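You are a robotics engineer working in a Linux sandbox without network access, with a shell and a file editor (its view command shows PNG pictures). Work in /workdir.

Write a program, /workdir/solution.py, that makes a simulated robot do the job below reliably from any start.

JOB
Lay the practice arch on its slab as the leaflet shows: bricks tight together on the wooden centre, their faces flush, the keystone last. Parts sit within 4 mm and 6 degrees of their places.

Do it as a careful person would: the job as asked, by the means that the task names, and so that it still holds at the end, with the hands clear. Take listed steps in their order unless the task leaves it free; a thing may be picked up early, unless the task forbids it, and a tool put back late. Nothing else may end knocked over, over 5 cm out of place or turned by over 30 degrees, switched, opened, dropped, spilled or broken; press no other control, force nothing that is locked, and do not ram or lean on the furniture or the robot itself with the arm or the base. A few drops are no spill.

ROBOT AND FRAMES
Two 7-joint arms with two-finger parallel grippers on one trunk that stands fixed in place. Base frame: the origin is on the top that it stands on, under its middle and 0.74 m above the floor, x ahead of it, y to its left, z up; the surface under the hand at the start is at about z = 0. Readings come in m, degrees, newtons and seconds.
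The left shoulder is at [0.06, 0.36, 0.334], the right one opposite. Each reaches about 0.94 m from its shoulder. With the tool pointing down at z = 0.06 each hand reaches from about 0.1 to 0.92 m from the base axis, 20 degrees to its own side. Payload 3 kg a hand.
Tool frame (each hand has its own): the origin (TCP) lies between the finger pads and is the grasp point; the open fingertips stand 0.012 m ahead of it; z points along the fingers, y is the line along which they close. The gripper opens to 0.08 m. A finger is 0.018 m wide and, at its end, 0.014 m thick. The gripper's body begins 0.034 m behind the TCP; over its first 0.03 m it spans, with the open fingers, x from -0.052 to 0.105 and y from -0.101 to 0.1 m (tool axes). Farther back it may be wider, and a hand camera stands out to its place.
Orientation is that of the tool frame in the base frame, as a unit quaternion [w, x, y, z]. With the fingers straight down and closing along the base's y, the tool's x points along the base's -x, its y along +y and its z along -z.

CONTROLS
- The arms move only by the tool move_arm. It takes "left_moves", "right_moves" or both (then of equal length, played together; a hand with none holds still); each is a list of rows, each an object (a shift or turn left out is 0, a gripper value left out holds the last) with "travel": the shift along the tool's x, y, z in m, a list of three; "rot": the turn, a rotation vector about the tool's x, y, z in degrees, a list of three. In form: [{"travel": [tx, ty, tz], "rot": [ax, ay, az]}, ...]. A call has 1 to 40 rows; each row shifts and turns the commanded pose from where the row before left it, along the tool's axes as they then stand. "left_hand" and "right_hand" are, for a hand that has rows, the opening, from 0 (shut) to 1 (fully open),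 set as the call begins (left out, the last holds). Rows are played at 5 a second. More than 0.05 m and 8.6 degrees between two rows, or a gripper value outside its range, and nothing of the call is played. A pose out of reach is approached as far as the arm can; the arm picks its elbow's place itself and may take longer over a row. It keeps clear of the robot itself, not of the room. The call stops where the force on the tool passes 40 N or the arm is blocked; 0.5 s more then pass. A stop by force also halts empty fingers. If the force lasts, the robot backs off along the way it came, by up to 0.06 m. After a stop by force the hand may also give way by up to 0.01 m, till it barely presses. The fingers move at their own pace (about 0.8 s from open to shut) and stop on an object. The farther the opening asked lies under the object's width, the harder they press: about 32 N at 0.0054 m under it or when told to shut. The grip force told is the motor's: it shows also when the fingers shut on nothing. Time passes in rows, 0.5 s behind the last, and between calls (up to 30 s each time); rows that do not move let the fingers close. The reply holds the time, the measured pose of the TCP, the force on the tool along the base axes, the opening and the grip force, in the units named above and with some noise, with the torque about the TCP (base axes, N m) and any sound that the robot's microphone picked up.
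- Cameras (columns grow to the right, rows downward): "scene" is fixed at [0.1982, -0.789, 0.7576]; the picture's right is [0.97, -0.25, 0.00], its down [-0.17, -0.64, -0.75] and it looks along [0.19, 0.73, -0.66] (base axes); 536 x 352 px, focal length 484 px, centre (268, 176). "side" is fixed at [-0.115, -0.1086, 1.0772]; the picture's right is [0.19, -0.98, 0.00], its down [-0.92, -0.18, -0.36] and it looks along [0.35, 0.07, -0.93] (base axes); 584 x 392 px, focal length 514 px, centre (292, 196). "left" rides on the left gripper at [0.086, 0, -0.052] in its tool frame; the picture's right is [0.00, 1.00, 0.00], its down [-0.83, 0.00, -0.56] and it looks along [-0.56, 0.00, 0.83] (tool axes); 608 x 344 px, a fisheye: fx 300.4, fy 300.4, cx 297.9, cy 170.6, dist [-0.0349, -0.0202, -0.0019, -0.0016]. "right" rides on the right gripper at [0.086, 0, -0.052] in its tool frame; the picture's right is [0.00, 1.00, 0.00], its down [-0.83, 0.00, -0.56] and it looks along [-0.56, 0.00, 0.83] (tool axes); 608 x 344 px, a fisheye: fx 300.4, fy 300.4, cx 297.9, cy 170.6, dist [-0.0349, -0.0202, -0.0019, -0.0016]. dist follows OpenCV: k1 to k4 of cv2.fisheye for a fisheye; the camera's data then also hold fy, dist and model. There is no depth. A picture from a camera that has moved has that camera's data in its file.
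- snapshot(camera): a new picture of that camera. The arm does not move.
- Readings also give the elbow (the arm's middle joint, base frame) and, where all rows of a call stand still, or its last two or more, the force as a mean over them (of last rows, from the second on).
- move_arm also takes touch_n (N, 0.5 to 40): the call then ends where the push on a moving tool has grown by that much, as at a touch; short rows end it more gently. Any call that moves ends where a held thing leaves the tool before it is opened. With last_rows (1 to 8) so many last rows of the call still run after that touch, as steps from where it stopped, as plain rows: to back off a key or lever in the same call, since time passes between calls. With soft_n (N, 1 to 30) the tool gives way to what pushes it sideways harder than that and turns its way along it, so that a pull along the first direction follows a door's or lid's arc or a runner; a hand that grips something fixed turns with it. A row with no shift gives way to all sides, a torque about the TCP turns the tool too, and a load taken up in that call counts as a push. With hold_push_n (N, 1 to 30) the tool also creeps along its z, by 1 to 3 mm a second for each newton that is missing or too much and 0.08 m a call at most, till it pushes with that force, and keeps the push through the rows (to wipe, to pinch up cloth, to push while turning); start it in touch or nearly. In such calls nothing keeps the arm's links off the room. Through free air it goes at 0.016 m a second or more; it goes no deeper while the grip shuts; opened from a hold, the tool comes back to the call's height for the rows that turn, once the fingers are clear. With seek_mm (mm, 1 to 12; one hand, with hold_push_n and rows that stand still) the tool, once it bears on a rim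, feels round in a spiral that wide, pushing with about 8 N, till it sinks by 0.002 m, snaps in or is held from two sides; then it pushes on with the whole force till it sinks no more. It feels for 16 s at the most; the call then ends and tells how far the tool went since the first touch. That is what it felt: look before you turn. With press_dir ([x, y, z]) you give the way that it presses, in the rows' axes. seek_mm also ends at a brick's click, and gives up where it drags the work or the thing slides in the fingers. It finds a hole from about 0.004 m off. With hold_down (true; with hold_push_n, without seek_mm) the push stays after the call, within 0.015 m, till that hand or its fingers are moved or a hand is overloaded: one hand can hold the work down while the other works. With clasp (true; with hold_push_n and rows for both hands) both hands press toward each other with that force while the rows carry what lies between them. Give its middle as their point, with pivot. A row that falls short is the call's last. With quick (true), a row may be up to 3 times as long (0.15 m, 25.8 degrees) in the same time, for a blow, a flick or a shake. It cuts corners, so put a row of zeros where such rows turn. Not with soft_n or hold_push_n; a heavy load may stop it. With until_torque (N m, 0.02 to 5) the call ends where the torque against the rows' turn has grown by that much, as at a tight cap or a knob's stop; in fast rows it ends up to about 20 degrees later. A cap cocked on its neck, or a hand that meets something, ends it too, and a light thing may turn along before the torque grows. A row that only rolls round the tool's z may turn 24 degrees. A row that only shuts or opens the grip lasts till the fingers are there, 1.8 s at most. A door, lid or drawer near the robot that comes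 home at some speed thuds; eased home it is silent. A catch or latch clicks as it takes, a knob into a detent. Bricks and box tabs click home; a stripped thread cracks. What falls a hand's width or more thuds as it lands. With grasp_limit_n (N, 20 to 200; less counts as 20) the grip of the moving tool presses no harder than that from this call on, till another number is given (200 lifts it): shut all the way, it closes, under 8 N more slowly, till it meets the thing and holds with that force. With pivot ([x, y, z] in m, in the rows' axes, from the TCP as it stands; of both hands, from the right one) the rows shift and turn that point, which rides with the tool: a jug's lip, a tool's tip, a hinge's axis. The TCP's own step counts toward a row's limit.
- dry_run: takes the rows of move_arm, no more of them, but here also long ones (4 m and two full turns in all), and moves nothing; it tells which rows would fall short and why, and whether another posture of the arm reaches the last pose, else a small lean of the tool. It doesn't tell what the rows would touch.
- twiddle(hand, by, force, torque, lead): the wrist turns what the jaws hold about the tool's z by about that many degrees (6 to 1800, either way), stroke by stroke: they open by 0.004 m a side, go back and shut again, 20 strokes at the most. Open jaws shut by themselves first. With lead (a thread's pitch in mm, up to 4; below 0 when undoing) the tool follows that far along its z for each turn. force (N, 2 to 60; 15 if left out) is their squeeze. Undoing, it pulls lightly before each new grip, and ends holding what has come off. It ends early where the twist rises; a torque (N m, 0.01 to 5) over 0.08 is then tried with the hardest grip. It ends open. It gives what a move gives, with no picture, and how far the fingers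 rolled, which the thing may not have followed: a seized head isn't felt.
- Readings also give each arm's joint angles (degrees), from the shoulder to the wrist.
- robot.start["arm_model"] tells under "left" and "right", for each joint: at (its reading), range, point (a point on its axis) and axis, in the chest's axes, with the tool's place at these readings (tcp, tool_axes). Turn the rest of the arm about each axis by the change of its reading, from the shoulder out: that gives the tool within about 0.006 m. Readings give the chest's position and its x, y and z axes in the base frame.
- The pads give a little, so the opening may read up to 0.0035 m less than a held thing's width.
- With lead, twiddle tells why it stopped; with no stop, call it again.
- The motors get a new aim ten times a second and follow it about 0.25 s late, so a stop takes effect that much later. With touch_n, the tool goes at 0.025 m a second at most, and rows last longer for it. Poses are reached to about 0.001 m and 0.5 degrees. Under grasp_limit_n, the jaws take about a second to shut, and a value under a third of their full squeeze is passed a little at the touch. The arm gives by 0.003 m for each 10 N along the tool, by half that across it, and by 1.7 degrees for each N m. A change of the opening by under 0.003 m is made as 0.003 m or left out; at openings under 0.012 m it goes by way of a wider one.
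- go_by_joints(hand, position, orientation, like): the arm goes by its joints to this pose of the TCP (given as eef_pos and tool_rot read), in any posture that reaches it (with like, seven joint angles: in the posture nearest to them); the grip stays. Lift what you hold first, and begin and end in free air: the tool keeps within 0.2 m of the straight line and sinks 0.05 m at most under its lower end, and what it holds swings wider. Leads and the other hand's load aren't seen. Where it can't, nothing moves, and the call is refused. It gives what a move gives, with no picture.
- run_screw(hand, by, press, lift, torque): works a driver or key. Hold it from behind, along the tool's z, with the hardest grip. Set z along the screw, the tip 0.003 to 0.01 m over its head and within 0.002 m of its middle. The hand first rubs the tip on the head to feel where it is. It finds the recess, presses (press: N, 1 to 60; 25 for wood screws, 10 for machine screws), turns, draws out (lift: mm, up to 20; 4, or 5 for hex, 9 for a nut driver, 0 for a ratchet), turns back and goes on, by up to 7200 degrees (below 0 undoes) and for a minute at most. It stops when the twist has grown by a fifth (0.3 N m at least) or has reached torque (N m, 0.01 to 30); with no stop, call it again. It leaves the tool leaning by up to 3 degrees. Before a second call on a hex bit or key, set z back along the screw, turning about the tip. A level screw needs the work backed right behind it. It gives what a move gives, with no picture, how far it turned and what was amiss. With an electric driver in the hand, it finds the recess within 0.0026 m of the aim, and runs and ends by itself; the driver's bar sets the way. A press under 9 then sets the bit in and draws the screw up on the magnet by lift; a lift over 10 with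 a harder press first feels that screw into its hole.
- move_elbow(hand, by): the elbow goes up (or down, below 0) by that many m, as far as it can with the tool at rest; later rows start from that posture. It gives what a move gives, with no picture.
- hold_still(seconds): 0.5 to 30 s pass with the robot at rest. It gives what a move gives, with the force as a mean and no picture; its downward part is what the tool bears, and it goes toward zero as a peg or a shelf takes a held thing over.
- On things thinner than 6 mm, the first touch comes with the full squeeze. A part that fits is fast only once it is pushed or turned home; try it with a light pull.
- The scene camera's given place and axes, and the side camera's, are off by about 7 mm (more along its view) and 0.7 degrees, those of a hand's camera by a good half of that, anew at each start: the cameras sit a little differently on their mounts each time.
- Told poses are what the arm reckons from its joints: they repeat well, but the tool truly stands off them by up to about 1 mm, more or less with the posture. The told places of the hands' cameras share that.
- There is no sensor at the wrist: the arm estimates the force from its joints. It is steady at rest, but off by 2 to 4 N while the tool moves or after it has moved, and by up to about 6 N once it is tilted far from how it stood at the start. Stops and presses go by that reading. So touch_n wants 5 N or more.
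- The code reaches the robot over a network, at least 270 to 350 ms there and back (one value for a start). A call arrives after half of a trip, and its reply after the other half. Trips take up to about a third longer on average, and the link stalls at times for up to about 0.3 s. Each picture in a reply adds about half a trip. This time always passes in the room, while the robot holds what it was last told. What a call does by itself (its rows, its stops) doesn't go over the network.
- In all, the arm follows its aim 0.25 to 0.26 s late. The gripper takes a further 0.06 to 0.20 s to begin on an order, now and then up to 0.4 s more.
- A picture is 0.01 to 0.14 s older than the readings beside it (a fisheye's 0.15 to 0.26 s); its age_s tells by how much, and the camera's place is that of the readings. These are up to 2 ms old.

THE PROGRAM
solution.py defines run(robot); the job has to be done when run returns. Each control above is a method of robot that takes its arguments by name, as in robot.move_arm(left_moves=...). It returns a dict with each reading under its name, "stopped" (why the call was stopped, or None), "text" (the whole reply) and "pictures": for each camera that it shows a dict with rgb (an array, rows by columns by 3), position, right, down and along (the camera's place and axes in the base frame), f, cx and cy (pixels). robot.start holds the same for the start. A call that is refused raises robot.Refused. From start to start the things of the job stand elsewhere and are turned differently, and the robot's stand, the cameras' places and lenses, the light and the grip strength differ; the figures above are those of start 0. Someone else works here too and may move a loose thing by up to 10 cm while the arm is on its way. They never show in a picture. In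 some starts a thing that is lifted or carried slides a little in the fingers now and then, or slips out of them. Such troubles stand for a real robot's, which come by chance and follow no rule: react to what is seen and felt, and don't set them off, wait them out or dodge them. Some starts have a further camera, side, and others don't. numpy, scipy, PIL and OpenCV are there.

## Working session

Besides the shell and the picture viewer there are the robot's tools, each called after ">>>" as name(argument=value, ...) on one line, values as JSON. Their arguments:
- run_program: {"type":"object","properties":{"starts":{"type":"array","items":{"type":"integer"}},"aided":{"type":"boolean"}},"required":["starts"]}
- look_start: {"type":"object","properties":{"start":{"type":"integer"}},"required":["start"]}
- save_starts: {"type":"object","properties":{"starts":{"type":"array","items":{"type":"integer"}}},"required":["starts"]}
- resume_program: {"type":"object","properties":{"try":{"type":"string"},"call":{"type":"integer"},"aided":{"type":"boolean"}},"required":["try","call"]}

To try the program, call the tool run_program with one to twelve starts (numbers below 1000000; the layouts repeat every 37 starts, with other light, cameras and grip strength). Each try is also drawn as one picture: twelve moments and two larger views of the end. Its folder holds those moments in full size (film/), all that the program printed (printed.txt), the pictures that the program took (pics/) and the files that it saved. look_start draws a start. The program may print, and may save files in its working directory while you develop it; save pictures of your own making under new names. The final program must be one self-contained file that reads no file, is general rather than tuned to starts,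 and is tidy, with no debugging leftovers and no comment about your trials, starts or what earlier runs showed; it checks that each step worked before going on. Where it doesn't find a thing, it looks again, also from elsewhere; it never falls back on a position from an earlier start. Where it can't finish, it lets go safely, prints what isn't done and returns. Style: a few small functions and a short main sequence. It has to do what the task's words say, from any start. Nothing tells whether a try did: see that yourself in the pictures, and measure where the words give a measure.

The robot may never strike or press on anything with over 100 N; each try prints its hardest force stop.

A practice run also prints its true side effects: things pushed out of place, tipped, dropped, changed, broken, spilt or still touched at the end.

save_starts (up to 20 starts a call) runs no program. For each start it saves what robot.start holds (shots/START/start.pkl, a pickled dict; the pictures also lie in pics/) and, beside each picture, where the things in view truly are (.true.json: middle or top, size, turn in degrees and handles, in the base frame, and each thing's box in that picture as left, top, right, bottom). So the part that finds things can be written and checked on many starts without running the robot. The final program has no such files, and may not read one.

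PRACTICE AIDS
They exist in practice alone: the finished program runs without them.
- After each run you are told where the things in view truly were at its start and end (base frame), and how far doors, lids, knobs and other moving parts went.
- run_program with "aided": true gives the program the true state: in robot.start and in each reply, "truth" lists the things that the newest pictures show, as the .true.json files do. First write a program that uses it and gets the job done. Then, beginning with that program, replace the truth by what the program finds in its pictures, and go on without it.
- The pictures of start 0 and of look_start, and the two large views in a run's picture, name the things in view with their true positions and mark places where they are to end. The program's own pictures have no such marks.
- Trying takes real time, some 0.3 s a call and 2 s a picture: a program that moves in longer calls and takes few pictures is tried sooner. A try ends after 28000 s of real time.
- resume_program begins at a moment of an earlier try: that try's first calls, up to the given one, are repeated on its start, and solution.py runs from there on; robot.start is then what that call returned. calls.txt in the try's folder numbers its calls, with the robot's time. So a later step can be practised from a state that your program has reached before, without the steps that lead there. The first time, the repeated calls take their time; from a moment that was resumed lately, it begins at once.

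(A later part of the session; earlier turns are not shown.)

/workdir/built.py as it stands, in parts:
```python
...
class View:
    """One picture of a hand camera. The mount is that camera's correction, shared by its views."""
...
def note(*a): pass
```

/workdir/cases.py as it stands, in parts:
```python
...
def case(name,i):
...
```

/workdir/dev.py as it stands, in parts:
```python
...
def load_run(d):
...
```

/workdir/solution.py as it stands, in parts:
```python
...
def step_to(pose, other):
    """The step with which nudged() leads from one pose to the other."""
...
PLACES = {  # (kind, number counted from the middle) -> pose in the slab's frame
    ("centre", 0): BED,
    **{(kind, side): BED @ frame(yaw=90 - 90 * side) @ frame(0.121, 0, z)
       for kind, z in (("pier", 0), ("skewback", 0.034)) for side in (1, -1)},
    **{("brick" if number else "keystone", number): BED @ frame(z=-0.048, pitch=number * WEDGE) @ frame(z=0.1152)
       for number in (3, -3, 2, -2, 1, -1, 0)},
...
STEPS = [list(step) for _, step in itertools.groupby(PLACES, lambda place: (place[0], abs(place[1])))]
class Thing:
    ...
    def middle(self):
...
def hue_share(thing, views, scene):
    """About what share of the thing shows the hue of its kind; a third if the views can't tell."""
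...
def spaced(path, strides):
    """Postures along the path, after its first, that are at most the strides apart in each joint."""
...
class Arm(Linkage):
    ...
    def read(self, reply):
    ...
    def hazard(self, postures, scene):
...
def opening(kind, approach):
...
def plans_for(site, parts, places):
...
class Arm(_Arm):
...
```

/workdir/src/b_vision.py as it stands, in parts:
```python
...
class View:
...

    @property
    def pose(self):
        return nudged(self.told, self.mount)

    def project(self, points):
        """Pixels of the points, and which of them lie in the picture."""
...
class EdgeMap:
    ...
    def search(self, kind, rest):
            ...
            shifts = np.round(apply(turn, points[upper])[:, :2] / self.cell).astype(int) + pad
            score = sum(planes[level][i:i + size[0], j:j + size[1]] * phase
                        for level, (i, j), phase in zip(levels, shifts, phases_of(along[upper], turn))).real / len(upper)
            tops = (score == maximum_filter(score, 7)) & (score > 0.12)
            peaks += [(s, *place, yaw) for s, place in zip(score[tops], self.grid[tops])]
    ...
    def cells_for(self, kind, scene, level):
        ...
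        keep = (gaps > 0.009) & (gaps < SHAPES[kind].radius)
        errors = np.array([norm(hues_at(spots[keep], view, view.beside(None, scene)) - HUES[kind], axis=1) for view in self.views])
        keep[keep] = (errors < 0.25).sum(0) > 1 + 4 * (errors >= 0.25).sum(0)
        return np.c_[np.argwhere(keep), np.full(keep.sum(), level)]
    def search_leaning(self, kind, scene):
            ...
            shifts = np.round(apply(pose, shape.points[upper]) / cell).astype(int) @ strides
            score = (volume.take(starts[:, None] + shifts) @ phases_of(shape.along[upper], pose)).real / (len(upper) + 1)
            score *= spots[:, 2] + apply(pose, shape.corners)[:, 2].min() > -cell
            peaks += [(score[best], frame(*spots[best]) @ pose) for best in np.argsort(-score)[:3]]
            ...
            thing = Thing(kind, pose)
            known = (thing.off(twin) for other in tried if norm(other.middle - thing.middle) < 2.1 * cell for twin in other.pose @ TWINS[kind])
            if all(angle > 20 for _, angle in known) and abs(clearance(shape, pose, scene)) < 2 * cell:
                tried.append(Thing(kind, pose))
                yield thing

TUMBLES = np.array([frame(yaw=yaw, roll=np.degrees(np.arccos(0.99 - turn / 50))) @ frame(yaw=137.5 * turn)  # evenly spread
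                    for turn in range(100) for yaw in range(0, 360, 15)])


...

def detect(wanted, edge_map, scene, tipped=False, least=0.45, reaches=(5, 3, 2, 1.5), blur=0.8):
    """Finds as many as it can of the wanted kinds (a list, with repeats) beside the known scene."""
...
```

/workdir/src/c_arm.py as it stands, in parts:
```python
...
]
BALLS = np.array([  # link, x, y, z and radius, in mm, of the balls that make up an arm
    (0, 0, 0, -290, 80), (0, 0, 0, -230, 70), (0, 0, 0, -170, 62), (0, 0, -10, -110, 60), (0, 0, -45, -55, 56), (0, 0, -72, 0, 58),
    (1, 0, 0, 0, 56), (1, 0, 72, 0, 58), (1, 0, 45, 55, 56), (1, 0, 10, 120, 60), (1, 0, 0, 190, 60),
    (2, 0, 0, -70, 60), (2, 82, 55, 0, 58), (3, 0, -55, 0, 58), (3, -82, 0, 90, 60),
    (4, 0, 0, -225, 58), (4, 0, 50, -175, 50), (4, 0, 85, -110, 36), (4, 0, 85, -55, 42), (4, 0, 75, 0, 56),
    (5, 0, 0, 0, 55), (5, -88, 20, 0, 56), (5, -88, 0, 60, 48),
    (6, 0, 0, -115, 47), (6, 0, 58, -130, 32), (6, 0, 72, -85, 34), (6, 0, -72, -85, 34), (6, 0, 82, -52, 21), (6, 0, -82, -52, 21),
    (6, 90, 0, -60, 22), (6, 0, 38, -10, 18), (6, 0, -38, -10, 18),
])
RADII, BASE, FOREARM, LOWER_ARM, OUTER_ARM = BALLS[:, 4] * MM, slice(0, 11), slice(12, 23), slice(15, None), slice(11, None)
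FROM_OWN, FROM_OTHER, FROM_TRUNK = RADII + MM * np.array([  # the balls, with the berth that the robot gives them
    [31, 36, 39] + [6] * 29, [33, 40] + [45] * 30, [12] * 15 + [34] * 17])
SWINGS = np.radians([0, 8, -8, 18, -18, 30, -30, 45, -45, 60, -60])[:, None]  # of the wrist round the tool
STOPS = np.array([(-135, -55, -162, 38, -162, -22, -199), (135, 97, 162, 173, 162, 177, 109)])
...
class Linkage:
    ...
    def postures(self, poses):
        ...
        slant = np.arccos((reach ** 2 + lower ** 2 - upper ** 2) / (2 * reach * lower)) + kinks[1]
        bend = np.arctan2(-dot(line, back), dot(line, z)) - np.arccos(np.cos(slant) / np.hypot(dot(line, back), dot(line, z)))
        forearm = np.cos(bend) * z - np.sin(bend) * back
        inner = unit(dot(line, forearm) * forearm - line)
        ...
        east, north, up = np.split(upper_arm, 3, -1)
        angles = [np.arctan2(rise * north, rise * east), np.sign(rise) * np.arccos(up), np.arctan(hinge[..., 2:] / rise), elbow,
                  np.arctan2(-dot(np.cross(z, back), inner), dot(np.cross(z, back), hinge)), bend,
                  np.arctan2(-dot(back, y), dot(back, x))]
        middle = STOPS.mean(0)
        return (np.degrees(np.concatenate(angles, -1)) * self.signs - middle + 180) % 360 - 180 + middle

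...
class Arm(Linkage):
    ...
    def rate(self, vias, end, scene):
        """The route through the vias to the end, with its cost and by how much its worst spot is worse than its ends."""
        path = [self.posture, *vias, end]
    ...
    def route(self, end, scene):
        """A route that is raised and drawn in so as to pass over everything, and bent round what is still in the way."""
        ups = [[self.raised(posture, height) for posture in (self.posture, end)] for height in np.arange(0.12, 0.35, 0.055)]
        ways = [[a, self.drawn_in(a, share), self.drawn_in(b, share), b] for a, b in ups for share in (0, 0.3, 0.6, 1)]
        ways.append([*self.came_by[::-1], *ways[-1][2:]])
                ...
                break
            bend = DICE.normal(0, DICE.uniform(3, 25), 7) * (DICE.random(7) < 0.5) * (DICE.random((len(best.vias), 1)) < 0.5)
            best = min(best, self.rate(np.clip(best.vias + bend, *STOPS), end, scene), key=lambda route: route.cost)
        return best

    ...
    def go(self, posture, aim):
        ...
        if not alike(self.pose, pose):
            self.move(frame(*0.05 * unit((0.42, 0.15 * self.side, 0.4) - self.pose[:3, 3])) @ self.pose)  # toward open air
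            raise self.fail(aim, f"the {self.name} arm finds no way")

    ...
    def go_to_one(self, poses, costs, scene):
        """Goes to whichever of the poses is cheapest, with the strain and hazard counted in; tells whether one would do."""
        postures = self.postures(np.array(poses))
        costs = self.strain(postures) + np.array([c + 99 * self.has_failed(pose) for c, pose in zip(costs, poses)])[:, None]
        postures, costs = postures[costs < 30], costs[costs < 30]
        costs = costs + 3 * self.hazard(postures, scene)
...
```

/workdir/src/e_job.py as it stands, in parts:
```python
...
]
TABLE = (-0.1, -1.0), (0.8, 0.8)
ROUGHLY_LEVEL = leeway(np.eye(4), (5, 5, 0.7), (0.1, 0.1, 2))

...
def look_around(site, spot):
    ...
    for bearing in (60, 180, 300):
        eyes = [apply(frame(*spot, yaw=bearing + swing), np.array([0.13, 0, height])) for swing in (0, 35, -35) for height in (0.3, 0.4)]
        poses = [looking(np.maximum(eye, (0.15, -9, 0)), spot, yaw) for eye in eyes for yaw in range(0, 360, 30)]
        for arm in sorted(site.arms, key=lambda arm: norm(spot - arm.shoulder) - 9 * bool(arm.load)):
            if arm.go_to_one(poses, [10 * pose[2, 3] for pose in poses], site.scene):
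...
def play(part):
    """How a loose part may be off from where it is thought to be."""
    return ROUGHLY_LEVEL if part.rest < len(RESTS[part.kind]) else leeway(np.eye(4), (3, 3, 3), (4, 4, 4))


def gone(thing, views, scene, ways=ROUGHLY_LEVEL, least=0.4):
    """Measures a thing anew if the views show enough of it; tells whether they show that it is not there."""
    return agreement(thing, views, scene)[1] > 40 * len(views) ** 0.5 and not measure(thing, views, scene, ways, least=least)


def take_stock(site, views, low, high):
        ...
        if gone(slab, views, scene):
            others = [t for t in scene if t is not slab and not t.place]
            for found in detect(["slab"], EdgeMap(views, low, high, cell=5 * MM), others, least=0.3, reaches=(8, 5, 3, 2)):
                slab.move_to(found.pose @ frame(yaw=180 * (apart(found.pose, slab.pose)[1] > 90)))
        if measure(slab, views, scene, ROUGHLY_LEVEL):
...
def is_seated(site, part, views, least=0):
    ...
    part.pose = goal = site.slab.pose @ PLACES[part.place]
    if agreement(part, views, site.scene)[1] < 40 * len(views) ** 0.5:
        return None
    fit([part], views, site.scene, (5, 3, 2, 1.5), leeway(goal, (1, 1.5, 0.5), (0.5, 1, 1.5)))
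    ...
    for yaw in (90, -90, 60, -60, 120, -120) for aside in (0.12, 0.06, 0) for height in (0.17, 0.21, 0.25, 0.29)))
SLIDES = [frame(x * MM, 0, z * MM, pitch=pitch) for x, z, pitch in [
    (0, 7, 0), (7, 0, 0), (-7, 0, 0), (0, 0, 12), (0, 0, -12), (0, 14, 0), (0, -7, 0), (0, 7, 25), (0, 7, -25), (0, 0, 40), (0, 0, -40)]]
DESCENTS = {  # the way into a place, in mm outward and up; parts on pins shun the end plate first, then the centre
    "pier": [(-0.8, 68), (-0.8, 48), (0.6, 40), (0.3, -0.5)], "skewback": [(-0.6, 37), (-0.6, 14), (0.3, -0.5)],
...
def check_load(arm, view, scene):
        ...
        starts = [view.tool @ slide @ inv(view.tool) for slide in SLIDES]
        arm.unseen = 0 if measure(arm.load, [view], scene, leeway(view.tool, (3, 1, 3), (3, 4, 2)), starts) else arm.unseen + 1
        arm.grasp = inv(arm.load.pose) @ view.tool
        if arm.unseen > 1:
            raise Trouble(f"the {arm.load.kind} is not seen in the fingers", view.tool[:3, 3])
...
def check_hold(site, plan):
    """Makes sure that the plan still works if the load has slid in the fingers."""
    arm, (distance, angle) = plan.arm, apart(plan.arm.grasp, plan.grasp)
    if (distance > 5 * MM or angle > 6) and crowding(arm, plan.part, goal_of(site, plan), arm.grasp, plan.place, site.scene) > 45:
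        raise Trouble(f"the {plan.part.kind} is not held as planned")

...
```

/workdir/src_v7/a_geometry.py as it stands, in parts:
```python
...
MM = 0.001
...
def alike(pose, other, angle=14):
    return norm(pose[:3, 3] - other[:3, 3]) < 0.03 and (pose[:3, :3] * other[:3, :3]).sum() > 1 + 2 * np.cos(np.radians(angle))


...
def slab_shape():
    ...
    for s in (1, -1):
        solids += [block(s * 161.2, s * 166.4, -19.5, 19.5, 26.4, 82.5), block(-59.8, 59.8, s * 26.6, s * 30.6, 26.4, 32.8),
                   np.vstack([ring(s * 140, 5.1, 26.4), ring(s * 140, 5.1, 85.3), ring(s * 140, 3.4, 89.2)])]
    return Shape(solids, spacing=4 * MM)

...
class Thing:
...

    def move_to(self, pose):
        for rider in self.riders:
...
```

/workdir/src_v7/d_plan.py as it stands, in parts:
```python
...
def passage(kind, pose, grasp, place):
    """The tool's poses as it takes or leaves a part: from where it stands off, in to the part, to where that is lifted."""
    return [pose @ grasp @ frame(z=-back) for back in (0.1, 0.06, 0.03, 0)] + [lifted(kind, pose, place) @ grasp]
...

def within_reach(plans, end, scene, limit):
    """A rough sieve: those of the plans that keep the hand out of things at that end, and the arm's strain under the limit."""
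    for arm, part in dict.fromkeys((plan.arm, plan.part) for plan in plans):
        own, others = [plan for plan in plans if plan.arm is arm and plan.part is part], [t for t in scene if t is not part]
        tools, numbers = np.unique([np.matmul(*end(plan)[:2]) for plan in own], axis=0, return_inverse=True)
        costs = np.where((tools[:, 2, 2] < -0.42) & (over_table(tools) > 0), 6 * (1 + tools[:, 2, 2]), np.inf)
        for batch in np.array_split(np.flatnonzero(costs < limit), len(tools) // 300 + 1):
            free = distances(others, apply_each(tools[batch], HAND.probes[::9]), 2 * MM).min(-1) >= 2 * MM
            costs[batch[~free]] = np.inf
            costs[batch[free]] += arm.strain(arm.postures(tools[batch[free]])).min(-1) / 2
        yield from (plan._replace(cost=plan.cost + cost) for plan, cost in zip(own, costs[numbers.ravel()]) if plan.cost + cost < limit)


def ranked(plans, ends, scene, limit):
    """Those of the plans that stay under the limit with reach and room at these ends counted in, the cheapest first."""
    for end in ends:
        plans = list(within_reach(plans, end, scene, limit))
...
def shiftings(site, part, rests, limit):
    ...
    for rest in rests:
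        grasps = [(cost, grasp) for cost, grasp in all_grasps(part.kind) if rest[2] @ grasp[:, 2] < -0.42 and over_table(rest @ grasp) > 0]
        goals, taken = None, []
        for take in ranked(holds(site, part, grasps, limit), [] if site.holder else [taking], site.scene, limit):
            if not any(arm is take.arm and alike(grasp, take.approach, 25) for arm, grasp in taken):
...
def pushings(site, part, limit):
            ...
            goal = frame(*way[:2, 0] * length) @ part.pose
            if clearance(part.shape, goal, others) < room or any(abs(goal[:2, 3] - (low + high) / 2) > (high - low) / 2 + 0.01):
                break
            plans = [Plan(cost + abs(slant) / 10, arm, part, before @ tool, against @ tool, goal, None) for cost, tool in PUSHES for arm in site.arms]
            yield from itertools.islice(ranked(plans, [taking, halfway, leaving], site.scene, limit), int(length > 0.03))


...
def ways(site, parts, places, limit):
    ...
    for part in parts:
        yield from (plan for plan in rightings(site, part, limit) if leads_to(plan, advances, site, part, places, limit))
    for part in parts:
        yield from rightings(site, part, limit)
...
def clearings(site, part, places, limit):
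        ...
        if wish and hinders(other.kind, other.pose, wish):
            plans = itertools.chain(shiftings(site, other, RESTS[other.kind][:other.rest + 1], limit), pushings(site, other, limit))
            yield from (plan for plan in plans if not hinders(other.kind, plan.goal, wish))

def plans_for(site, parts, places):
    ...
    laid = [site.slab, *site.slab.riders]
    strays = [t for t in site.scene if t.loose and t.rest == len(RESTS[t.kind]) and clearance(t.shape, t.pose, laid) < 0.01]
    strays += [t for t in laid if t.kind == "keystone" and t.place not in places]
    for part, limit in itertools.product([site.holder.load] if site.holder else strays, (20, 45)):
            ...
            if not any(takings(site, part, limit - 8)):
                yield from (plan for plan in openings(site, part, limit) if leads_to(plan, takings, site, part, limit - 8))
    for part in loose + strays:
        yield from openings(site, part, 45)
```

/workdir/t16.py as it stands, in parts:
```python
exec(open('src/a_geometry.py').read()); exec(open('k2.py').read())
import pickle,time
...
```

```bash
cd /workdir && python - <<'E'
from sub import *
A,B,C,D,J='a_geometry.py','b_vision.py','c_arm.py','d_plan.py','e_job.py'
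sub(A,'''    return norm(pose[:3, 3] - other[:3, 3]) < 0.03 and (pose[:3, :3] * other[:3, :3]).sum() > 1 + 2 * np.cos(np.radians(angle))
''','''    trace = (pose[:3, :3] * other[:3, :3]).sum()
    return norm(pose[:3, 3] - other[:3, 3]) < 0.03 and trace > 1 + 2 * np.cos(np.radians(angle))
''')
sub(A,'''        solids += [block(s * 161.2, s * 166.4, -19.5, 19.5, 26.4, 82.5), block(-59.8, 59.8, s * 26.6, s * 30.6, 26.4, 32.8),
                   np.vstack([ring(s * 140, 5.1, 26.4), ring(s * 140, 5.1, 85.3), ring(s * 140, 3.4, 89.2)])]
''','''        end_plate = block(s * 161.2, s * 166.4, -19.5, 19.5, 26.4, 82.5)
        rail = block(-59.8, 59.8, s * 26.6, s * 30.6, 26.4, 32.8)
        pin = np.vstack([ring(s * 140, 5.1, 26.4), ring(s * 140, 5.1, 85.3), ring(s * 140, 3.4, 89.2)])
        solids += [end_plate, rail, pin]
''')
sub(B,'''            score = sum(planes[level][i:i + size[0], j:j + size[1]] * phase
                        for level, (i, j), phase in zip(levels, shifts, phases_of(along[upper], turn))).real / len(upper)
''','''            terms = zip(levels, shifts, phases_of(along[upper], turn))
            score = sum(planes[k][i:i + size[0], j:j + size[1]] * phase for k, (i, j), phase in terms).real / len(upper)
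''')
sub(B,'''        errors = np.array([norm(hues_at(spots[keep], view, view.beside(None, scene)) - HUES[kind], axis=1) for view in self.views])
''','''        hues = np.array([hues_at(spots[keep], view, view.beside(None, scene)) for view in self.views])
        errors = norm(hues - HUES[kind], axis=2)
''')
sub(B,'''            score = (volume.take(starts[:, None] + shifts) @ phases_of(shape.along[upper], pose)).real / (len(upper) + 1)
''','''            phases = phases_of(shape.along[upper], pose)
            score = (volume.take(starts[:, None] + shifts) @ phases).real / (len(upper) + 1)
''')
sub(B,'''            known = (thing.off(twin) for other in tried if norm(other.middle - thing.middle) < 2.1 * cell for twin in other.pose @ TWINS[kind])
            if all(angle > 20 for _, angle in known) and abs(clearance(shape, pose, scene)) < 2 * cell:
''','''            near = (other.pose for other in tried if norm(other.middle - thing.middle) < 2.1 * cell)
            fresh = all(thing.off(twin)[1] > 20 for other in near for twin in other @ TWINS[kind])
            if fresh and abs(clearance(shape, pose, scene)) < 2 * cell:
''')
sub(B,'''TUMBLES = np.array([frame(yaw=yaw, roll=np.degrees(np.arccos(0.99 - turn / 50))) @ frame(yaw=137.5 * turn)  # evenly spread
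                    for turn in range(100) for yaw in range(0, 360, 15)])
''','''TUMBLES = np.array([  # orientations, evenly spread
    frame(yaw=yaw, roll=np.degrees(np.arccos(0.99 - turn / 50))) @ frame(yaw=137.5 * turn)
    for turn in range(100) for yaw in range(0, 360, 15)])
''')
between(B,'def detect(',None,'''def candidates(kind, count, edge_map, scene, tipped, reaches):
    """Fitted guesses at where that many things of the kind are, each with a handicap."""
    views, rests = edge_map.views, RESTS[kind] if tipped else RESTS[kind][:1]
    searches = [(edge_map.search(kind, rest), 8, reaches, ON_TABLE, 0) for rest in rests]
    if tipped:
        coarse = EdgeMap(views, *edge_map.bounds, cell=SHAPES[kind].radius / 9)
        searches.append((coarse.search_leaning(kind, scene), 150, (8, *reaches), ANYHOW, 0.05))
    for things, most, steps, ways, handicap in searches:
        free = (t for t in things if clearance(t.shape, t.pose, scene) > -6 * MM)
        for thing in itertools.islice((t for t in free if hue_error(t, views, scene) < 0.25), most + 3 * count):
            fit([thing], views, scene, steps, ways)
            yield thing, handicap + 0.5 * hue_error(thing, views, scene)


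def detect(wanted, edge_map, scene, tipped=False, least=0.45, reaches=(5, 3, 2, 1.5), blur=0.8):
    """Finds as many as it can of the wanted kinds (a list, with repeats) beside the known scene."""
    found, wanted = [], Counter(wanted)
    rated = [(agreement(thing, edge_map.views, scene, blur)[0] - handicap, thing) for kind, count in wanted.items()
             for thing, handicap in candidates(kind, count, edge_map, scene, tipped, reaches)]
    for rating, thing in sorted(rated, key=lambda entry: -entry[0]):
        free = clearance(thing.shape, thing.pose, [t for t in scene + found if t.kind != "stand"]) > -3 * MM
        if rating > least and wanted[thing.kind] and free and all(norm(t.middle - thing.middle) > 0.02 for t in found):
            wanted[thing.kind] -= 1
            found.append(thing)
    return found
''')
between(C,'BALLS = np.array','FROM_OWN,','''BALLS = np.array([  # link, x, y, z and radius, in mm, of the balls that make up an arm
    (0, 0, 0, -290, 80), (0, 0, 0, -230, 70), (0, 0, 0, -170, 62), (0, 0, -10, -110, 60), (0, 0, -45, -55, 56),
    (0, 0, -72, 0, 58),
    (1, 0, 0, 0, 56), (1, 0, 72, 0, 58), (1, 0, 45, 55, 56), (1, 0, 10, 120, 60), (1, 0, 0, 190, 60),
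    (2, 0, 0, -70, 60), (2, 82, 55, 0, 58), (3, 0, -55, 0, 58), (3, -82, 0, 90, 60),
    (4, 0, 0, -225, 58), (4, 0, 50, -175, 50), (4, 0, 85, -110, 36), (4, 0, 85, -55, 42), (4, 0, 75, 0, 56),
    (5, 0, 0, 0, 55), (5, -88, 20, 0, 56), (5, -88, 0, 60, 48),
    (6, 0, 0, -115, 47), (6, 0, 58, -130, 32), (6, 0, 72, -85, 34), (6, 0, -72, -85, 34), (6, 0, 82, -52, 21),
    (6, 0, -82, -52, 21), (6, 90, 0, -60, 22), (6, 0, 38, -10, 18), (6, 0, -38, -10, 18),
])
RADII = BALLS[:, 4] * MM
BASE, FOREARM, LOWER_ARM, OUTER_ARM = slice(0, 11), slice(12, 23), slice(15, None), slice(11, None)
''')
sub(C,'''        bend = np.arctan2(-dot(line, back), dot(line, z)) - np.arccos(np.cos(slant) / np.hypot(dot(line, back), dot(line, z)))
''','''        backward, forward = dot(line, back), dot(line, z)
        bend = np.arctan2(-backward, forward) - np.arccos(np.cos(slant) / np.hypot(backward, forward))
''')
sub(C,'''        angles = [np.arctan2(rise * north, rise * east), np.sign(rise) * np.arccos(up), np.arctan(hinge[..., 2:] / rise), elbow,
                  np.arctan2(-dot(np.cross(z, back), inner), dot(np.cross(z, back), hinge)), bend,
                  np.arctan2(-dot(back, y), dot(back, x))]
''','''        angles = [np.arctan2(rise * north, rise * east), np.sign(rise) * np.arccos(up),
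                  np.arctan(hinge[..., 2:] / rise), elbow,
                  np.arctan2(-dot(np.cross(z, back), inner), dot(np.cross(z, back), hinge)), bend,
                  np.arctan2(-dot(back, y), dot(back, x))]
''')
sub(C,'"""The route through the vias to the end, with its cost and by how much its worst spot is worse than its ends."""','"""The route through the vias to the end, with its cost and by how much its worst spot exceeds its ends."""')
sub(C,'''        """A route that is raised and drawn in so as to pass over everything, and bent round what is still in the way."""
        ups = [[self.raised(posture, height) for posture in (self.posture, end)] for height in np.arange(0.12, 0.35, 0.055)]
''','''        """A route that is raised and drawn in to pass over everything, and bent round what is still in the way."""
        ups = [(self.raised(self.posture, height), self.raised(end, height)) for height in np.arange(0.12, 0.35, 0.055)]
''')
sub(C,'''            bend = DICE.normal(0, DICE.uniform(3, 25), 7) * (DICE.random(7) < 0.5) * (DICE.random((len(best.vias), 1)) < 0.5)
''','''            bend = DICE.normal(0, DICE.uniform(3, 25), 7) * (DICE.random(7) < 0.5)
            bend = bend * (DICE.random((len(best.vias), 1)) < 0.5)
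''')
sub(C,'''            self.move(frame(*0.05 * unit((0.42, 0.15 * self.side, 0.4) - self.pose[:3, 3])) @ self.pose)  # toward open air
''','''            open_air = 0.42, 0.15 * self.side, 0.4
            self.move(frame(*0.05 * unit(open_air - self.pose[:3, 3])) @ self.pose)
''')
sub(C,'''        """Goes to whichever of the poses is cheapest, with the strain and hazard counted in; tells whether one would do."""
        postures = self.postures(np.array(poses))
        costs = self.strain(postures) + np.array([c + 99 * self.has_failed(pose) for c, pose in zip(costs, poses)])[:, None]
''','''        """Goes to the cheapest of the poses, with strain and hazard counted in; tells whether one would do."""
        postures = self.postures(np.array(poses))
        costs = self.strain(postures) + [[cost + 99 * self.has_failed(pose)] for cost, pose in zip(costs, poses)]
''')
sub(D,'''"""The tool's poses as it takes or leaves a part: from where it stands off, in to the part, to where that is lifted."""''','''"""The tool's poses at a part that it takes or leaves: standing off, in to the part, and with that lifted."""''')
between(D,'def within_reach','def ranked','''def within_reach(plans, end, scene, limit):
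    """A rough sieve: the plans that keep the hand out of things at that end, and the arm's strain under the limit."""
    for arm, part in dict.fromkeys((plan.arm, plan.part) for plan in plans):
        own = [plan for plan in plans if plan.arm is arm and plan.part is part]
        others = [t for t in scene if t is not part]
        tools, numbers = np.unique([np.matmul(*end(plan)[:2]) for plan in own], axis=0, return_inverse=True)
        costs = np.where((tools[:, 2, 2] < -0.42) & (over_table(tools) > 0), 6 * (1 + tools[:, 2, 2]), np.inf)
        for batch in np.array_split(np.flatnonzero(costs < limit), len(tools) // 300 + 1):
            free = distances(others, apply_each(tools[batch], HAND.probes[::9]), 2 * MM).min(-1) >= 2 * MM
            costs[batch[~free]] = np.inf
            costs[batch[free]] += arm.strain(arm.postures(tools[batch[free]])).min(-1) / 2
        totals = costs[numbers.ravel()] + [plan.cost for plan in own]
        yield from (plan._replace(cost=total) for plan, total in zip(own, totals) if total < limit)


''')
sub(D,'''        grasps = [(cost, grasp) for cost, grasp in all_grasps(part.kind) if rest[2] @ grasp[:, 2] < -0.42 and over_table(rest @ grasp) > 0]
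''','''        grasps = [(cost, grasp) for cost, grasp in all_grasps(part.kind)
                  if rest[2] @ grasp[:, 2] < -0.42 and over_table(rest @ grasp) > 0]
''')
sub(D,'''            if clearance(part.shape, goal, others) < room or any(abs(goal[:2, 3] - (low + high) / 2) > (high - low) / 2 + 0.01):
                break
            plans = [Plan(cost + abs(slant) / 10, arm, part, before @ tool, against @ tool, goal, None) for cost, tool in PUSHES for arm in site.arms]
            yield from itertools.islice(ranked(plans, [taking, halfway, leaving], site.scene, limit), int(length > 0.03))
''','''            if clearance(part.shape, goal, others) < room or min(*goal[:2, 3] - low, *high - goal[:2, 3]) < -0.01:
                break
            if length > 0.03:
                plans = [Plan(cost + abs(slant) / 10, arm, part, before @ tool, against @ tool, goal, None)
                         for cost, tool in PUSHES for arm in site.arms]
                yield from itertools.islice(ranked(plans, [taking, halfway, leaving], site.scene, limit), 1)
''')
sub(D,'''        yield from (plan for plan in rightings(site, part, limit) if leads_to(plan, advances, site, part, places, limit))
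''','''        plans = rightings(site, part, limit)
        yield from (plan for plan in plans if leads_to(plan, advances, site, part, places, limit))
''')
sub(D,'''            plans = itertools.chain(shiftings(site, other, RESTS[other.kind][:other.rest + 1], limit), pushings(site, other, limit))
''','''            rests = RESTS[other.kind][:other.rest + 1]
            plans = itertools.chain(shiftings(site, other, rests, limit), pushings(site, other, limit))
''')
sub(D,'''    strays = [t for t in site.scene if t.loose and t.rest == len(RESTS[t.kind]) and clearance(t.shape, t.pose, laid) < 0.01]
''','''    strays = [t for t in site.scene if t.loose and t.leaning and clearance(t.shape, t.pose, laid) < 0.01]
''')
sub(A,'''    def move_to(self, pose):''','''    @property
    def leaning(self):
        return self.rest == len(RESTS[self.kind])

    def move_to(self, pose):''')
sub(J,'''    return ROUGHLY_LEVEL if part.rest < len(RESTS[part.kind]) else leeway(np.eye(4), (3, 3, 3), (4, 4, 4))''','''    return leeway(np.eye(4), (3, 3, 3), (4, 4, 4)) if part.leaning else ROUGHLY_LEVEL''')
sub(D,'''                yield from (plan for plan in openings(site, part, limit) if leads_to(plan, takings, site, part, limit - 8))
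''','''                plans = openings(site, part, limit)
                yield from (plan for plan in plans if leads_to(plan, takings, site, part, limit - 8))
''')
sub(J,'''        eyes = [apply(frame(*spot, yaw=bearing + swing), np.array([0.13, 0, height])) for swing in (0, 35, -35) for height in (0.3, 0.4)]
''','''        eyes = [apply(frame(*spot, yaw=bearing + swing), np.array([0.13, 0, height]))
                for swing in (0, 35, -35) for height in (0.3, 0.4)]
''')
sub(J,'''    return agreement(thing, views, scene)[1] > 40 * len(views) ** 0.5 and not measure(thing, views, scene, ways, least=least)
''','''    return in_sight(thing, views, scene) and not measure(thing, views, scene, ways, least=least)
''')
sub(J,'''def gone(''','''def in_sight(thing, views, scene):
    return agreement(thing, views, scene)[1] > 40 * len(views) ** 0.5


def gone(''')
sub(J,'''    if agreement(part, views, site.scene)[1] < 40 * len(views) ** 0.5:
''','''    if not in_sight(part, views, site.scene):
''')
sub(J,'''            others = [t for t in scene if t is not slab and not t.place]
            for found in detect(["slab"], EdgeMap(views, low, high, cell=5 * MM), others, least=0.3, reaches=(8, 5, 3, 2)):
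''','''            others, edge_map = [t for t in scene if t is not slab and not t.place], EdgeMap(views, low, high, 5 * MM)
            for found in detect(["slab"], edge_map, others, least=0.3, reaches=(8, 5, 3, 2)):
''')
sub(J,'''SLIDES = [frame(x * MM, 0, z * MM, pitch=pitch) for x, z, pitch in [
    (0, 7, 0), (7, 0, 0), (-7, 0, 0), (0, 0, 12), (0, 0, -12), (0, 14, 0), (0, -7, 0), (0, 7, 25), (0, 7, -25), (0, 0, 40), (0, 0, -40)]]
''','''SLIDES = [frame(x * MM, 0, z * MM, pitch=pitch) for x, z, pitch in [  # ways in which a load can shift in the fingers
    (0, 7, 0), (7, 0, 0), (-7, 0, 0), (0, 0, 12), (0, 0, -12), (0, 14, 0), (0, -7, 0), (0, 7, 25), (0, 7, -25),
    (0, 0, 40), (0, 0, -40)]]
''')
sub(J,'''        arm.unseen = 0 if measure(arm.load, [view], scene, leeway(view.tool, (3, 1, 3), (3, 4, 2)), starts) else arm.unseen + 1
        arm.grasp = inv(arm.load.pose) @ view.tool
''','''        seen = measure(arm.load, [view], scene, leeway(view.tool, (3, 1, 3), (3, 4, 2)), starts)
        arm.grasp, arm.unseen = inv(arm.load.pose) @ view.tool, 0 if seen else arm.unseen + 1
''')
sub(J,'''    arm, (distance, angle) = plan.arm, apart(plan.arm.grasp, plan.grasp)
    if (distance > 5 * MM or angle > 6) and crowding(arm, plan.part, goal_of(site, plan), arm.grasp, plan.place, site.scene) > 45:
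''','''    arm, goal, (distance, angle) = plan.arm, goal_of(site, plan), apart(plan.arm.grasp, plan.grasp)
    if (distance > 5 * MM or angle > 6) and crowding(arm, plan.part, goal, arm.grasp, plan.place, site.scene) > 45:
''')
E
awk 'length>120{print FILENAME":"FNR": "$0}' src/[a-e]*.py; sed -n '/^def advance/,$p' src/e_job.py
```

```text
def advance(site):
    """Does the next thing that is to be done; tells whether there was one."""
    parts, places = site.next_step() if site.slab else ([], [None])
    if site.slab and places in ([], STEPS[-1]) and site.inspected != len(site.slab.riders):
        site.inspected = len(site.slab.riders)
        site.doubts.append(site.slab.middle)
    if site.slab and site.doubts:
        free_hands(site)
        look_around(site, site.doubts[-1])
        if site.missing() and not site.holder and site.surveys < 5:
            survey(site)
        return True
    if not places:
        return False
    plan = next(plans_for(site, parts, places), None) if parts or site.holder else None
    if not plan:
        if site.surveys > 7:
            return False
        if site.holder:
            put_away(site, site.holder)
        survey(site)
        return True
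    if site.holder:
        plan.arm.grasp = plan.grasp
    else:
        (pick if opening(plan.part.kind, plan.approach) else push)(site, plan)
    if site.holder:
        (lay if plan.place else set_down)(site, plan)
    return True


def withdraw(site):
    if site.holder:
        put_away(site, site.holder)
    free_hands(site)
    for arm in site.arms:
        arm.park(site.scene)


def keep_at(site, action, rounds):
    """Repeats the action as long as it has more to do or runs into trouble."""
    for _ in range(rounds):
        try:
            if not action(site):
                return
        except Trouble as trouble:
            print(trouble)
            site.doubts += [] if trouble.spot is None else [trouble.spot]
            if trouble.lost:
                site.forget(trouble.lost)


def run(robot):
    site = Site(robot)
    for arm in site.arms:
        arm.move(frame(z=0.38 - arm.pose[2, 3]) @ arm.pose, stride=0.04)
    keep_at(site, advance, 120)
    keep_at(site, withdraw, 4)
    undone = ["%s %+d" % place for place in PLACES if place not in site.laid or site.laid[place].askew]
    print("Not laid: " + ", ".join(undone) if undone else "The arch is laid.")
```

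```bash
cd /workdir && python - <<'E'
from sub import *
J='e_job.py'
between(J,'def advance(','def withdraw(','''def settle_doubt(site):
    """Looks where something may have changed, and over the whole table if a part is still missing then."""
    free_hands(site)
    look_around(site, site.doubts[-1])
    if site.missing() and not site.holder and site.surveys < 5:
        survey(site)


def carry_out(site, plan):
    if site.holder:
        plan.arm.grasp = plan.grasp
    else:
        (pick if opening(plan.part.kind, plan.approach) else push)(site, plan)
    if site.holder:
        (lay if plan.place else set_down)(site, plan)


def start_afresh(site):
    """Surveys the table with empty hands; tells whether that was still worth a try."""
    if site.surveys >= MOST_SURVEYS:
        return False
    if site.holder:
        put_away(site, site.holder)
    survey(site)
    return True


def advance(site):
    """Does the next thing that is to be done; tells whether there was one."""
    if not site.slab:
        return start_afresh(site)
    parts, places = site.next_step()
    if places in ([], STEPS[-1]) and site.inspected != len(site.laid):  # the arch, before and after its keystone
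        site.inspected = len(site.laid)
        site.doubts.append(site.slab.middle)
    if site.doubts:
        settle_doubt(site)
    elif not places:
        return False
    elif plan := next(plans_for(site, parts, places), None):
        carry_out(site, plan)
    else:
        return start_afresh(site)
    return True


''')
sub(J,'''TABLE = (-0.1, -1.0), (0.8, 0.8)
''','''TABLE, MOST_SURVEYS = ((-0.1, -1.0), (0.8, 0.8)), 8
''')
E
cat > src/zz_debug.txt <<'E'

# ================= development harness (attaches by wrapping; not part of the final file) =================
import pickle, traceback, time as _time
_LOG = open("log.txt", "w")
_VIEWS = []
_STATE = {"t": 0, "truth": None, "n": 0}
_NAME = {'arch slab': 'slab', 'arch centre': 'centre', 'pier brick': 'pier', 'skewback': 'skewback', 'arch brick': 'brick', 'keystone': 'keystone'}


def _v(step):
    return "(%.1f %.1f %.1f | %.1f %.1f %.1f)" % (*(step[:3] * 1000), *np.degrees(step[3:]))


def _say(*a):
    print("%6.1f c%d v%d" % (_STATE["t"], _STATE["n"], len(_VIEWS) - 1), *a, file=_LOG, flush=True)


def _mid(thing, pose):
    m = frame(*thing.shape.middle)
    return step_to(pose @ m, thing.pose @ m)


_print, _TROUBLES, _PLANS, _T0 = print, [], [], _time.time()


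def print(*a, **k):
    if isinstance(a[0], Trouble):
        _TROUBLES.append(str(a[0]))
        _say("TROUBLE", a[0])
        if len(_TROUBLES) > 4 and len(set(_TROUBLES[-5:])) == 1 and "slipped" not in _TROUBLES[-1] or len(_TROUBLES) > 30:
            raise RuntimeError("dev abort: " + str(a[0]))
    else:
        _print(*a, **k)


_measure, _route, _take_stock, _is_seated, _lower, _carry_out, _start_afresh, _feel = (
    measure, Arm.route, take_stock, is_seated, lower, carry_out, start_afresh, Arm.feel)


def measure(thing, views, scene, *a, **k):
    before = thing.pose
    ok = _measure(thing, views, scene, *a, **k)
    rating, visible = agreement(thing, views, scene)
    _say("refit", thing.kind, _v(_mid(thing, before)), "rating %.2f" % rating, "vis %.0f" % visible, "" if ok else "FAILED", "z %.1f" % (thing.pose[2, 3] * 1000))
    _VIEWS[-1].setdefault("fits", []).append((thing.kind, before, thing.pose, [(r.kind, r.pose) for r in thing.riders]))
    return ok


def _logged_route(arm, end, scene):
    r = _route(arm, end, scene)
    steps = spaced(r.path, (3, 3, 3, 3, 6, 6, 10))
    _say("route", arm.name, len(r.path), "strain %.0f hazard %.0f" % (arm.strain(steps).max(), arm.hazard(steps, scene).max()), "excess %.0f" % r.excess, end.round().astype(int))
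    return r


Arm.route = _logged_route


def take_stock(site, views, low, high):
    _VIEWS[-1]["stock"] = dict(n=len(views), low=low, high=high, scene=[(t.kind, t.pose, t.place, any(t is r.load for r in site.arms)) for t in site.scene],
                               carried=[[(t.kind, t.pose) for t in v.carried.values()] for v in views])
    before = list(site.scene)
    _take_stock(site, views, low, high)
    _say("found", [(t.kind, t.middle.round(3), t.pose[2, :3].round(1)) for t in site.scene if t not in before],
         "gone", [t.kind for t in before if t not in site.scene], "missing", site.missing())


def is_seated(site, part, views, least=0):
    ok = _is_seated(site, part, views, least)
    if ok is not None:
        _say("RELEASED", part.kind, _v(_mid(part, site.slab.pose @ PLACES[part.place])), part.place, np.round(agreement(part, views, site.scene), 2), np.round(hue_share(part, views, site.scene), 2), ok)
    return ok


def lower(site, plan, aside):
    ok = _lower(site, plan, aside)
    _say("SEATED", plan.part.kind, _v(_mid(plan.part, goal_of(site, plan))), aside, ok)
    return ok


def start_afresh(site):
    _say("PLAN none")
    return _start_afresh(site)


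def carry_out(site, p):
    _say("PLAN", p.arm.name, p.part.kind, p.part.pose[:3, 3].round(3), "->", p.goal[:3, 3].round(3), p.place,
         "cost %.1f" % p.cost, "grasp", (p.grasp[:3, 3] * 1000).round(), "lean/pitch", np.degrees(np.arcsin(np.clip(p.grasp[1::-1, 2], -1, 1))).round(), "x", "AXIS" + "xyz"[abs(p.grasp[:3, 1]).argmax()], "rest", p.part.rest, "skew", round(min(apart(t @ p.grasp, p.approach)[1] for t in TWINS[p.part.kind])))
    _PLANS.append((p.part.kind, p.place, *p.goal[:2, 3].round(2)))
    if _PLANS.count(_PLANS[-1]) > 7 or _time.time() - _T0 > 6000:
        raise RuntimeError("dev abort: loop or time")
    _carry_out(site, p)

E
sed -n '/^class _Proxy/,$p' src_v7/zz_debug.txt | sed '1i\\' >> src/zz_debug.txt
cat > final.sh <<'E'
cd /workdir; cat src/[a-y]_*.py > solution.py; python -c "import ast;ast.parse(open('solution.py').read())" && wc -l solution.py && md5sum solution.py
E
sh build.sh; export OMP_NUM_THREADS=1; time python t36.py 0 3 13 23 2; cat t34.py | head -30; cat t30.py | head -30
```

```text
1738 solution.py
0 20 routes 58 5s cR4s8 [bL4 x r0>0]
3 19 routes 63 6s cR9s8 bR15s8t49 [bL13s8 y r0>0] bR17s15
13 180 routes 56 5s pR14 sR13 bR34t56 bR6t40 bL11s8 bR20s15t35
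23 27 routes 57 5s [cR11t50 y r0>0] cR13 bR16s15t35 [bL13 x r0>0] bR13
2 36 routes 73 6s pR9s8 [PUSH pL5 [-0.04  0.05]] [pL10s8 y r0>0] [PUSH sR6 [-0.09 -0.11]] sR7s8 [kR14s15 x r0>0]
from cases import *
for a in sys.argv[1:]:
    name,i=a.split(':'); i=int(i)
    views,scene,missing,U,low,high=case(name,i); t0=time.time()
    found=detect(missing,EdgeMap(views,low,high),scene,tipped=True,least=.42)
    rt={id(t):r for r,t in detect.rated}
    print(name,i,len(views),missing,[(u['centre'],u['tilt']) for u in U],[(t.middle.round(3).tolist(),round(float(rt[id(t)]),2),t.rest) for t in found],
      'false',[round(float(r),2) for r,t in sorted(detect.rated,key=lambda e:-e[0]) if all(norm(t.middle-u['centre'])>.02 for u in U)][:2],'%.0fs'%(time.time()-t0),flush=True)
# detect regression on the survey pictures
from dev import *
import sys
for s in map(int,sys.argv[1:]):
    views,M,L=survey_views(s); t0=time.time()
    scene = detect(["slab"], EdgeMap(views, *TABLE, cell=5 * MM), [], least=0.3, reaches=(8, 5, 4), blur=2.5)
    mounts=list(M.values())
    fit(scene, views, reaches=(10, 8, 5, 3, 2, 1.5), mounts=mounts)
    leaflets = detect(["leaflet"] * 2, EdgeMap(views, (0.3, -1), (0.9, 1), cell=8 * MM), scene, least=0.5, reaches=(20, 12, 8, 5, 3, 2), blur=1.2)
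    fixed = [Thing("stand", l.pose) for l in leaflets]
    found = detect([k for k,_ in PLACES], EdgeMap(views, *TABLE), scene + fixed)
    print(s,len(leaflets),len(found),[ (t.kind[:2],round(r,2)) for r,t in detect.rated if t in found],round(time.time()-t0))
real	4m42.315s
user	4m41.069s
sys	0m1.051s
```

```bash
cd /workdir && cat > t44.py <<'E'
# the tidied source gives the same answers as the one before
import glob,types,time
from cases import *
import built as new
old=types.ModuleType('old'); exec(''.join(open(f).read() for f in sorted(glob.glob('src_v7/[a-z]_*.py')))+'\ndef note(*a): pass\n',old.__dict__)
for s in (3,13):
    res=[]
    for m in (old,new):
        L=pickle.load(open(f'runs/007_start{s}/log.pkl','rb')); M={'left':np.zeros(6),'right':np.zeros(6)}
        views=[m.View(l['pic'],M[l['hand']],.08) for l in L]
        scene=m.detect(["slab"],m.EdgeMap(views,*m.TABLE,cell=5*MM),[],least=.3,reaches=(8,5,4),blur=2.5)
        m.fit(scene,views,reaches=(10,8,5,3,2,1.5),mounts=list(M.values()))
        f=m.detect([k for k,_ in PLACES],m.EdgeMap(views,*m.TABLE),scene)
        res.append(np.array([t.pose for t in scene+f]))
    print(s,len(res[0]),len(res[1]),abs(res[0]-res[1]).max())
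E
export OMP_NUM_THREADS=1; python t44.py; cat cases.py | head -30; python - <<'E'
import pickle; C=pickle.load(open('/workdir/cases.pkl','rb')); print(type(C),len(C)); print(list(C)[:6] if isinstance(C,dict) else [c[:2] for c in C[:6]])
E
```

```text
3 13 13 0.0
13 13 13 0.0
from t21 import *
def case(name,i):
    views,scene,slab,T=situation(name,i); st=cache[name][i].log['stock']
    missing=list((Counter(k for k,_ in PLACES)-Counter(t.kind for t in scene)).elements())
    last={}
    U=[]
    for t in T:
        k=NAME.get(t['name'])
        if k in missing and not any(s.kind==k and norm(box_mid(s)-t['centre'])<0.008 for s in scene) and not any(norm(np.array(u['centre'])-t['centre'])<.004 for u in U): U.append(t)
    return views,scene,missing,U,st['low'],st['high']
def box_mid(t): return t.middle
if __name__=='__main__':
    C=[]
    for d in sorted(glob.glob('runs/020_*'))+['runs/017_start28','runs/019_start23','runs/019_start5']:
        name=d[5:]; V=load_run(name); cache.clear(); cache[name]=V; seen=[]
        for i,v in enumerate(V):
            if 'stock' in v.log and v.log['stock']['n']<=3:
                views,scene,missing,U,low,high=case(name,i)
                for u in U:
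                    c=np.array(u['centre'])
                    if any(norm(c-s)<.004 for s in seen) or not ((low+.03<c[:2]).all() and (c[:2]<high-.03).all()): continue
                    seen.append(c); k=NAME[u['name']]
                    flat=any(abs(apply(r,SHAPES[k].middle)[2]-c[2])<.0012 and abs(np.degrees(np.arccos(np.clip(r[2,2],-1,1)))-u['tilt'])<3 for r in RESTS[k]+[r@TWINS[k][-1] for r in RESTS[k]])
                    C.append(dict(name=name,i=i,kind=k,centre=c,tilt=u['tilt'],flat=flat,n=len(views),nu=len(U)))
    pickle.dump(C,open('cases.pkl','wb'))
    print(Counter((c['kind'],c['flat']) for c in C))
    for n,c in enumerate(C):
        if not c['flat']: print(n,c['name'][4:],c['i'],c['kind'],c['centre'].round(3).tolist(),c['tilt'],c['n'],c['nu'],end=' | ')
<class 'list'> 129Traceback (most recent call last):
  File "<stdin>", line 1, in <module>
KeyError: slice(None, 2, None)
```

```bash
cd /workdir && cat > t45.py <<'E'
from cases import *
import random
C=[c for c in pickle.load(open('cases.pkl','rb')) if not c['flat'] and c['nu']==1]; random.seed(1); random.shuffle(C)
for c in C[:8]:
    V=load_run(c['name']); cache.clear(); cache[c['name']]=V
    views,scene,missing,U,low,high=case(c['name'],c['i']); t0=time.time()
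    found=detect(missing,EdgeMap(views,low,high),scene,tipped=True,least=.42)
    print(c['name'],c['i'],c['kind'],c['tilt'],[round(norm(t.middle-c['centre'])*1000,1) for t in found],'%.0fs'%(time.time()-t0),flush=True)
E
export OMP_NUM_THREADS=1; python t45.py
```

```text
020_start26 50 brick 127 [np.float64(2.3)] 22s
020_start6 86 brick 138 [np.float64(2.0)] 22s
017_start28 59 brick 39 [np.float64(1.5)] 43s
020_start24 93 brick 84 [np.float64(0.5)] 44s
020_start21 87 brick 90 [np.float64(1.1)] 23s
020_start10 86 brick 96 [np.float64(1.7)] 23s
019_start23 72 brick 56 [np.float64(2.1)] 16s
020_start12 72 brick 0 [np.float64(2.0)] 18s
```

```bash
cd /workdir && sh final.sh && cp -r src src_v8 && grep -n -i "note\|truth\|open(\|pickle\|debug" solution.py | head
```

```text
1574 solution.py
dfa56947c5c8f195277fbb030237032b  solution.py
1307:    """Forgets laid parts that have left their places, and takes note of missing ones that sit in a place."""
```

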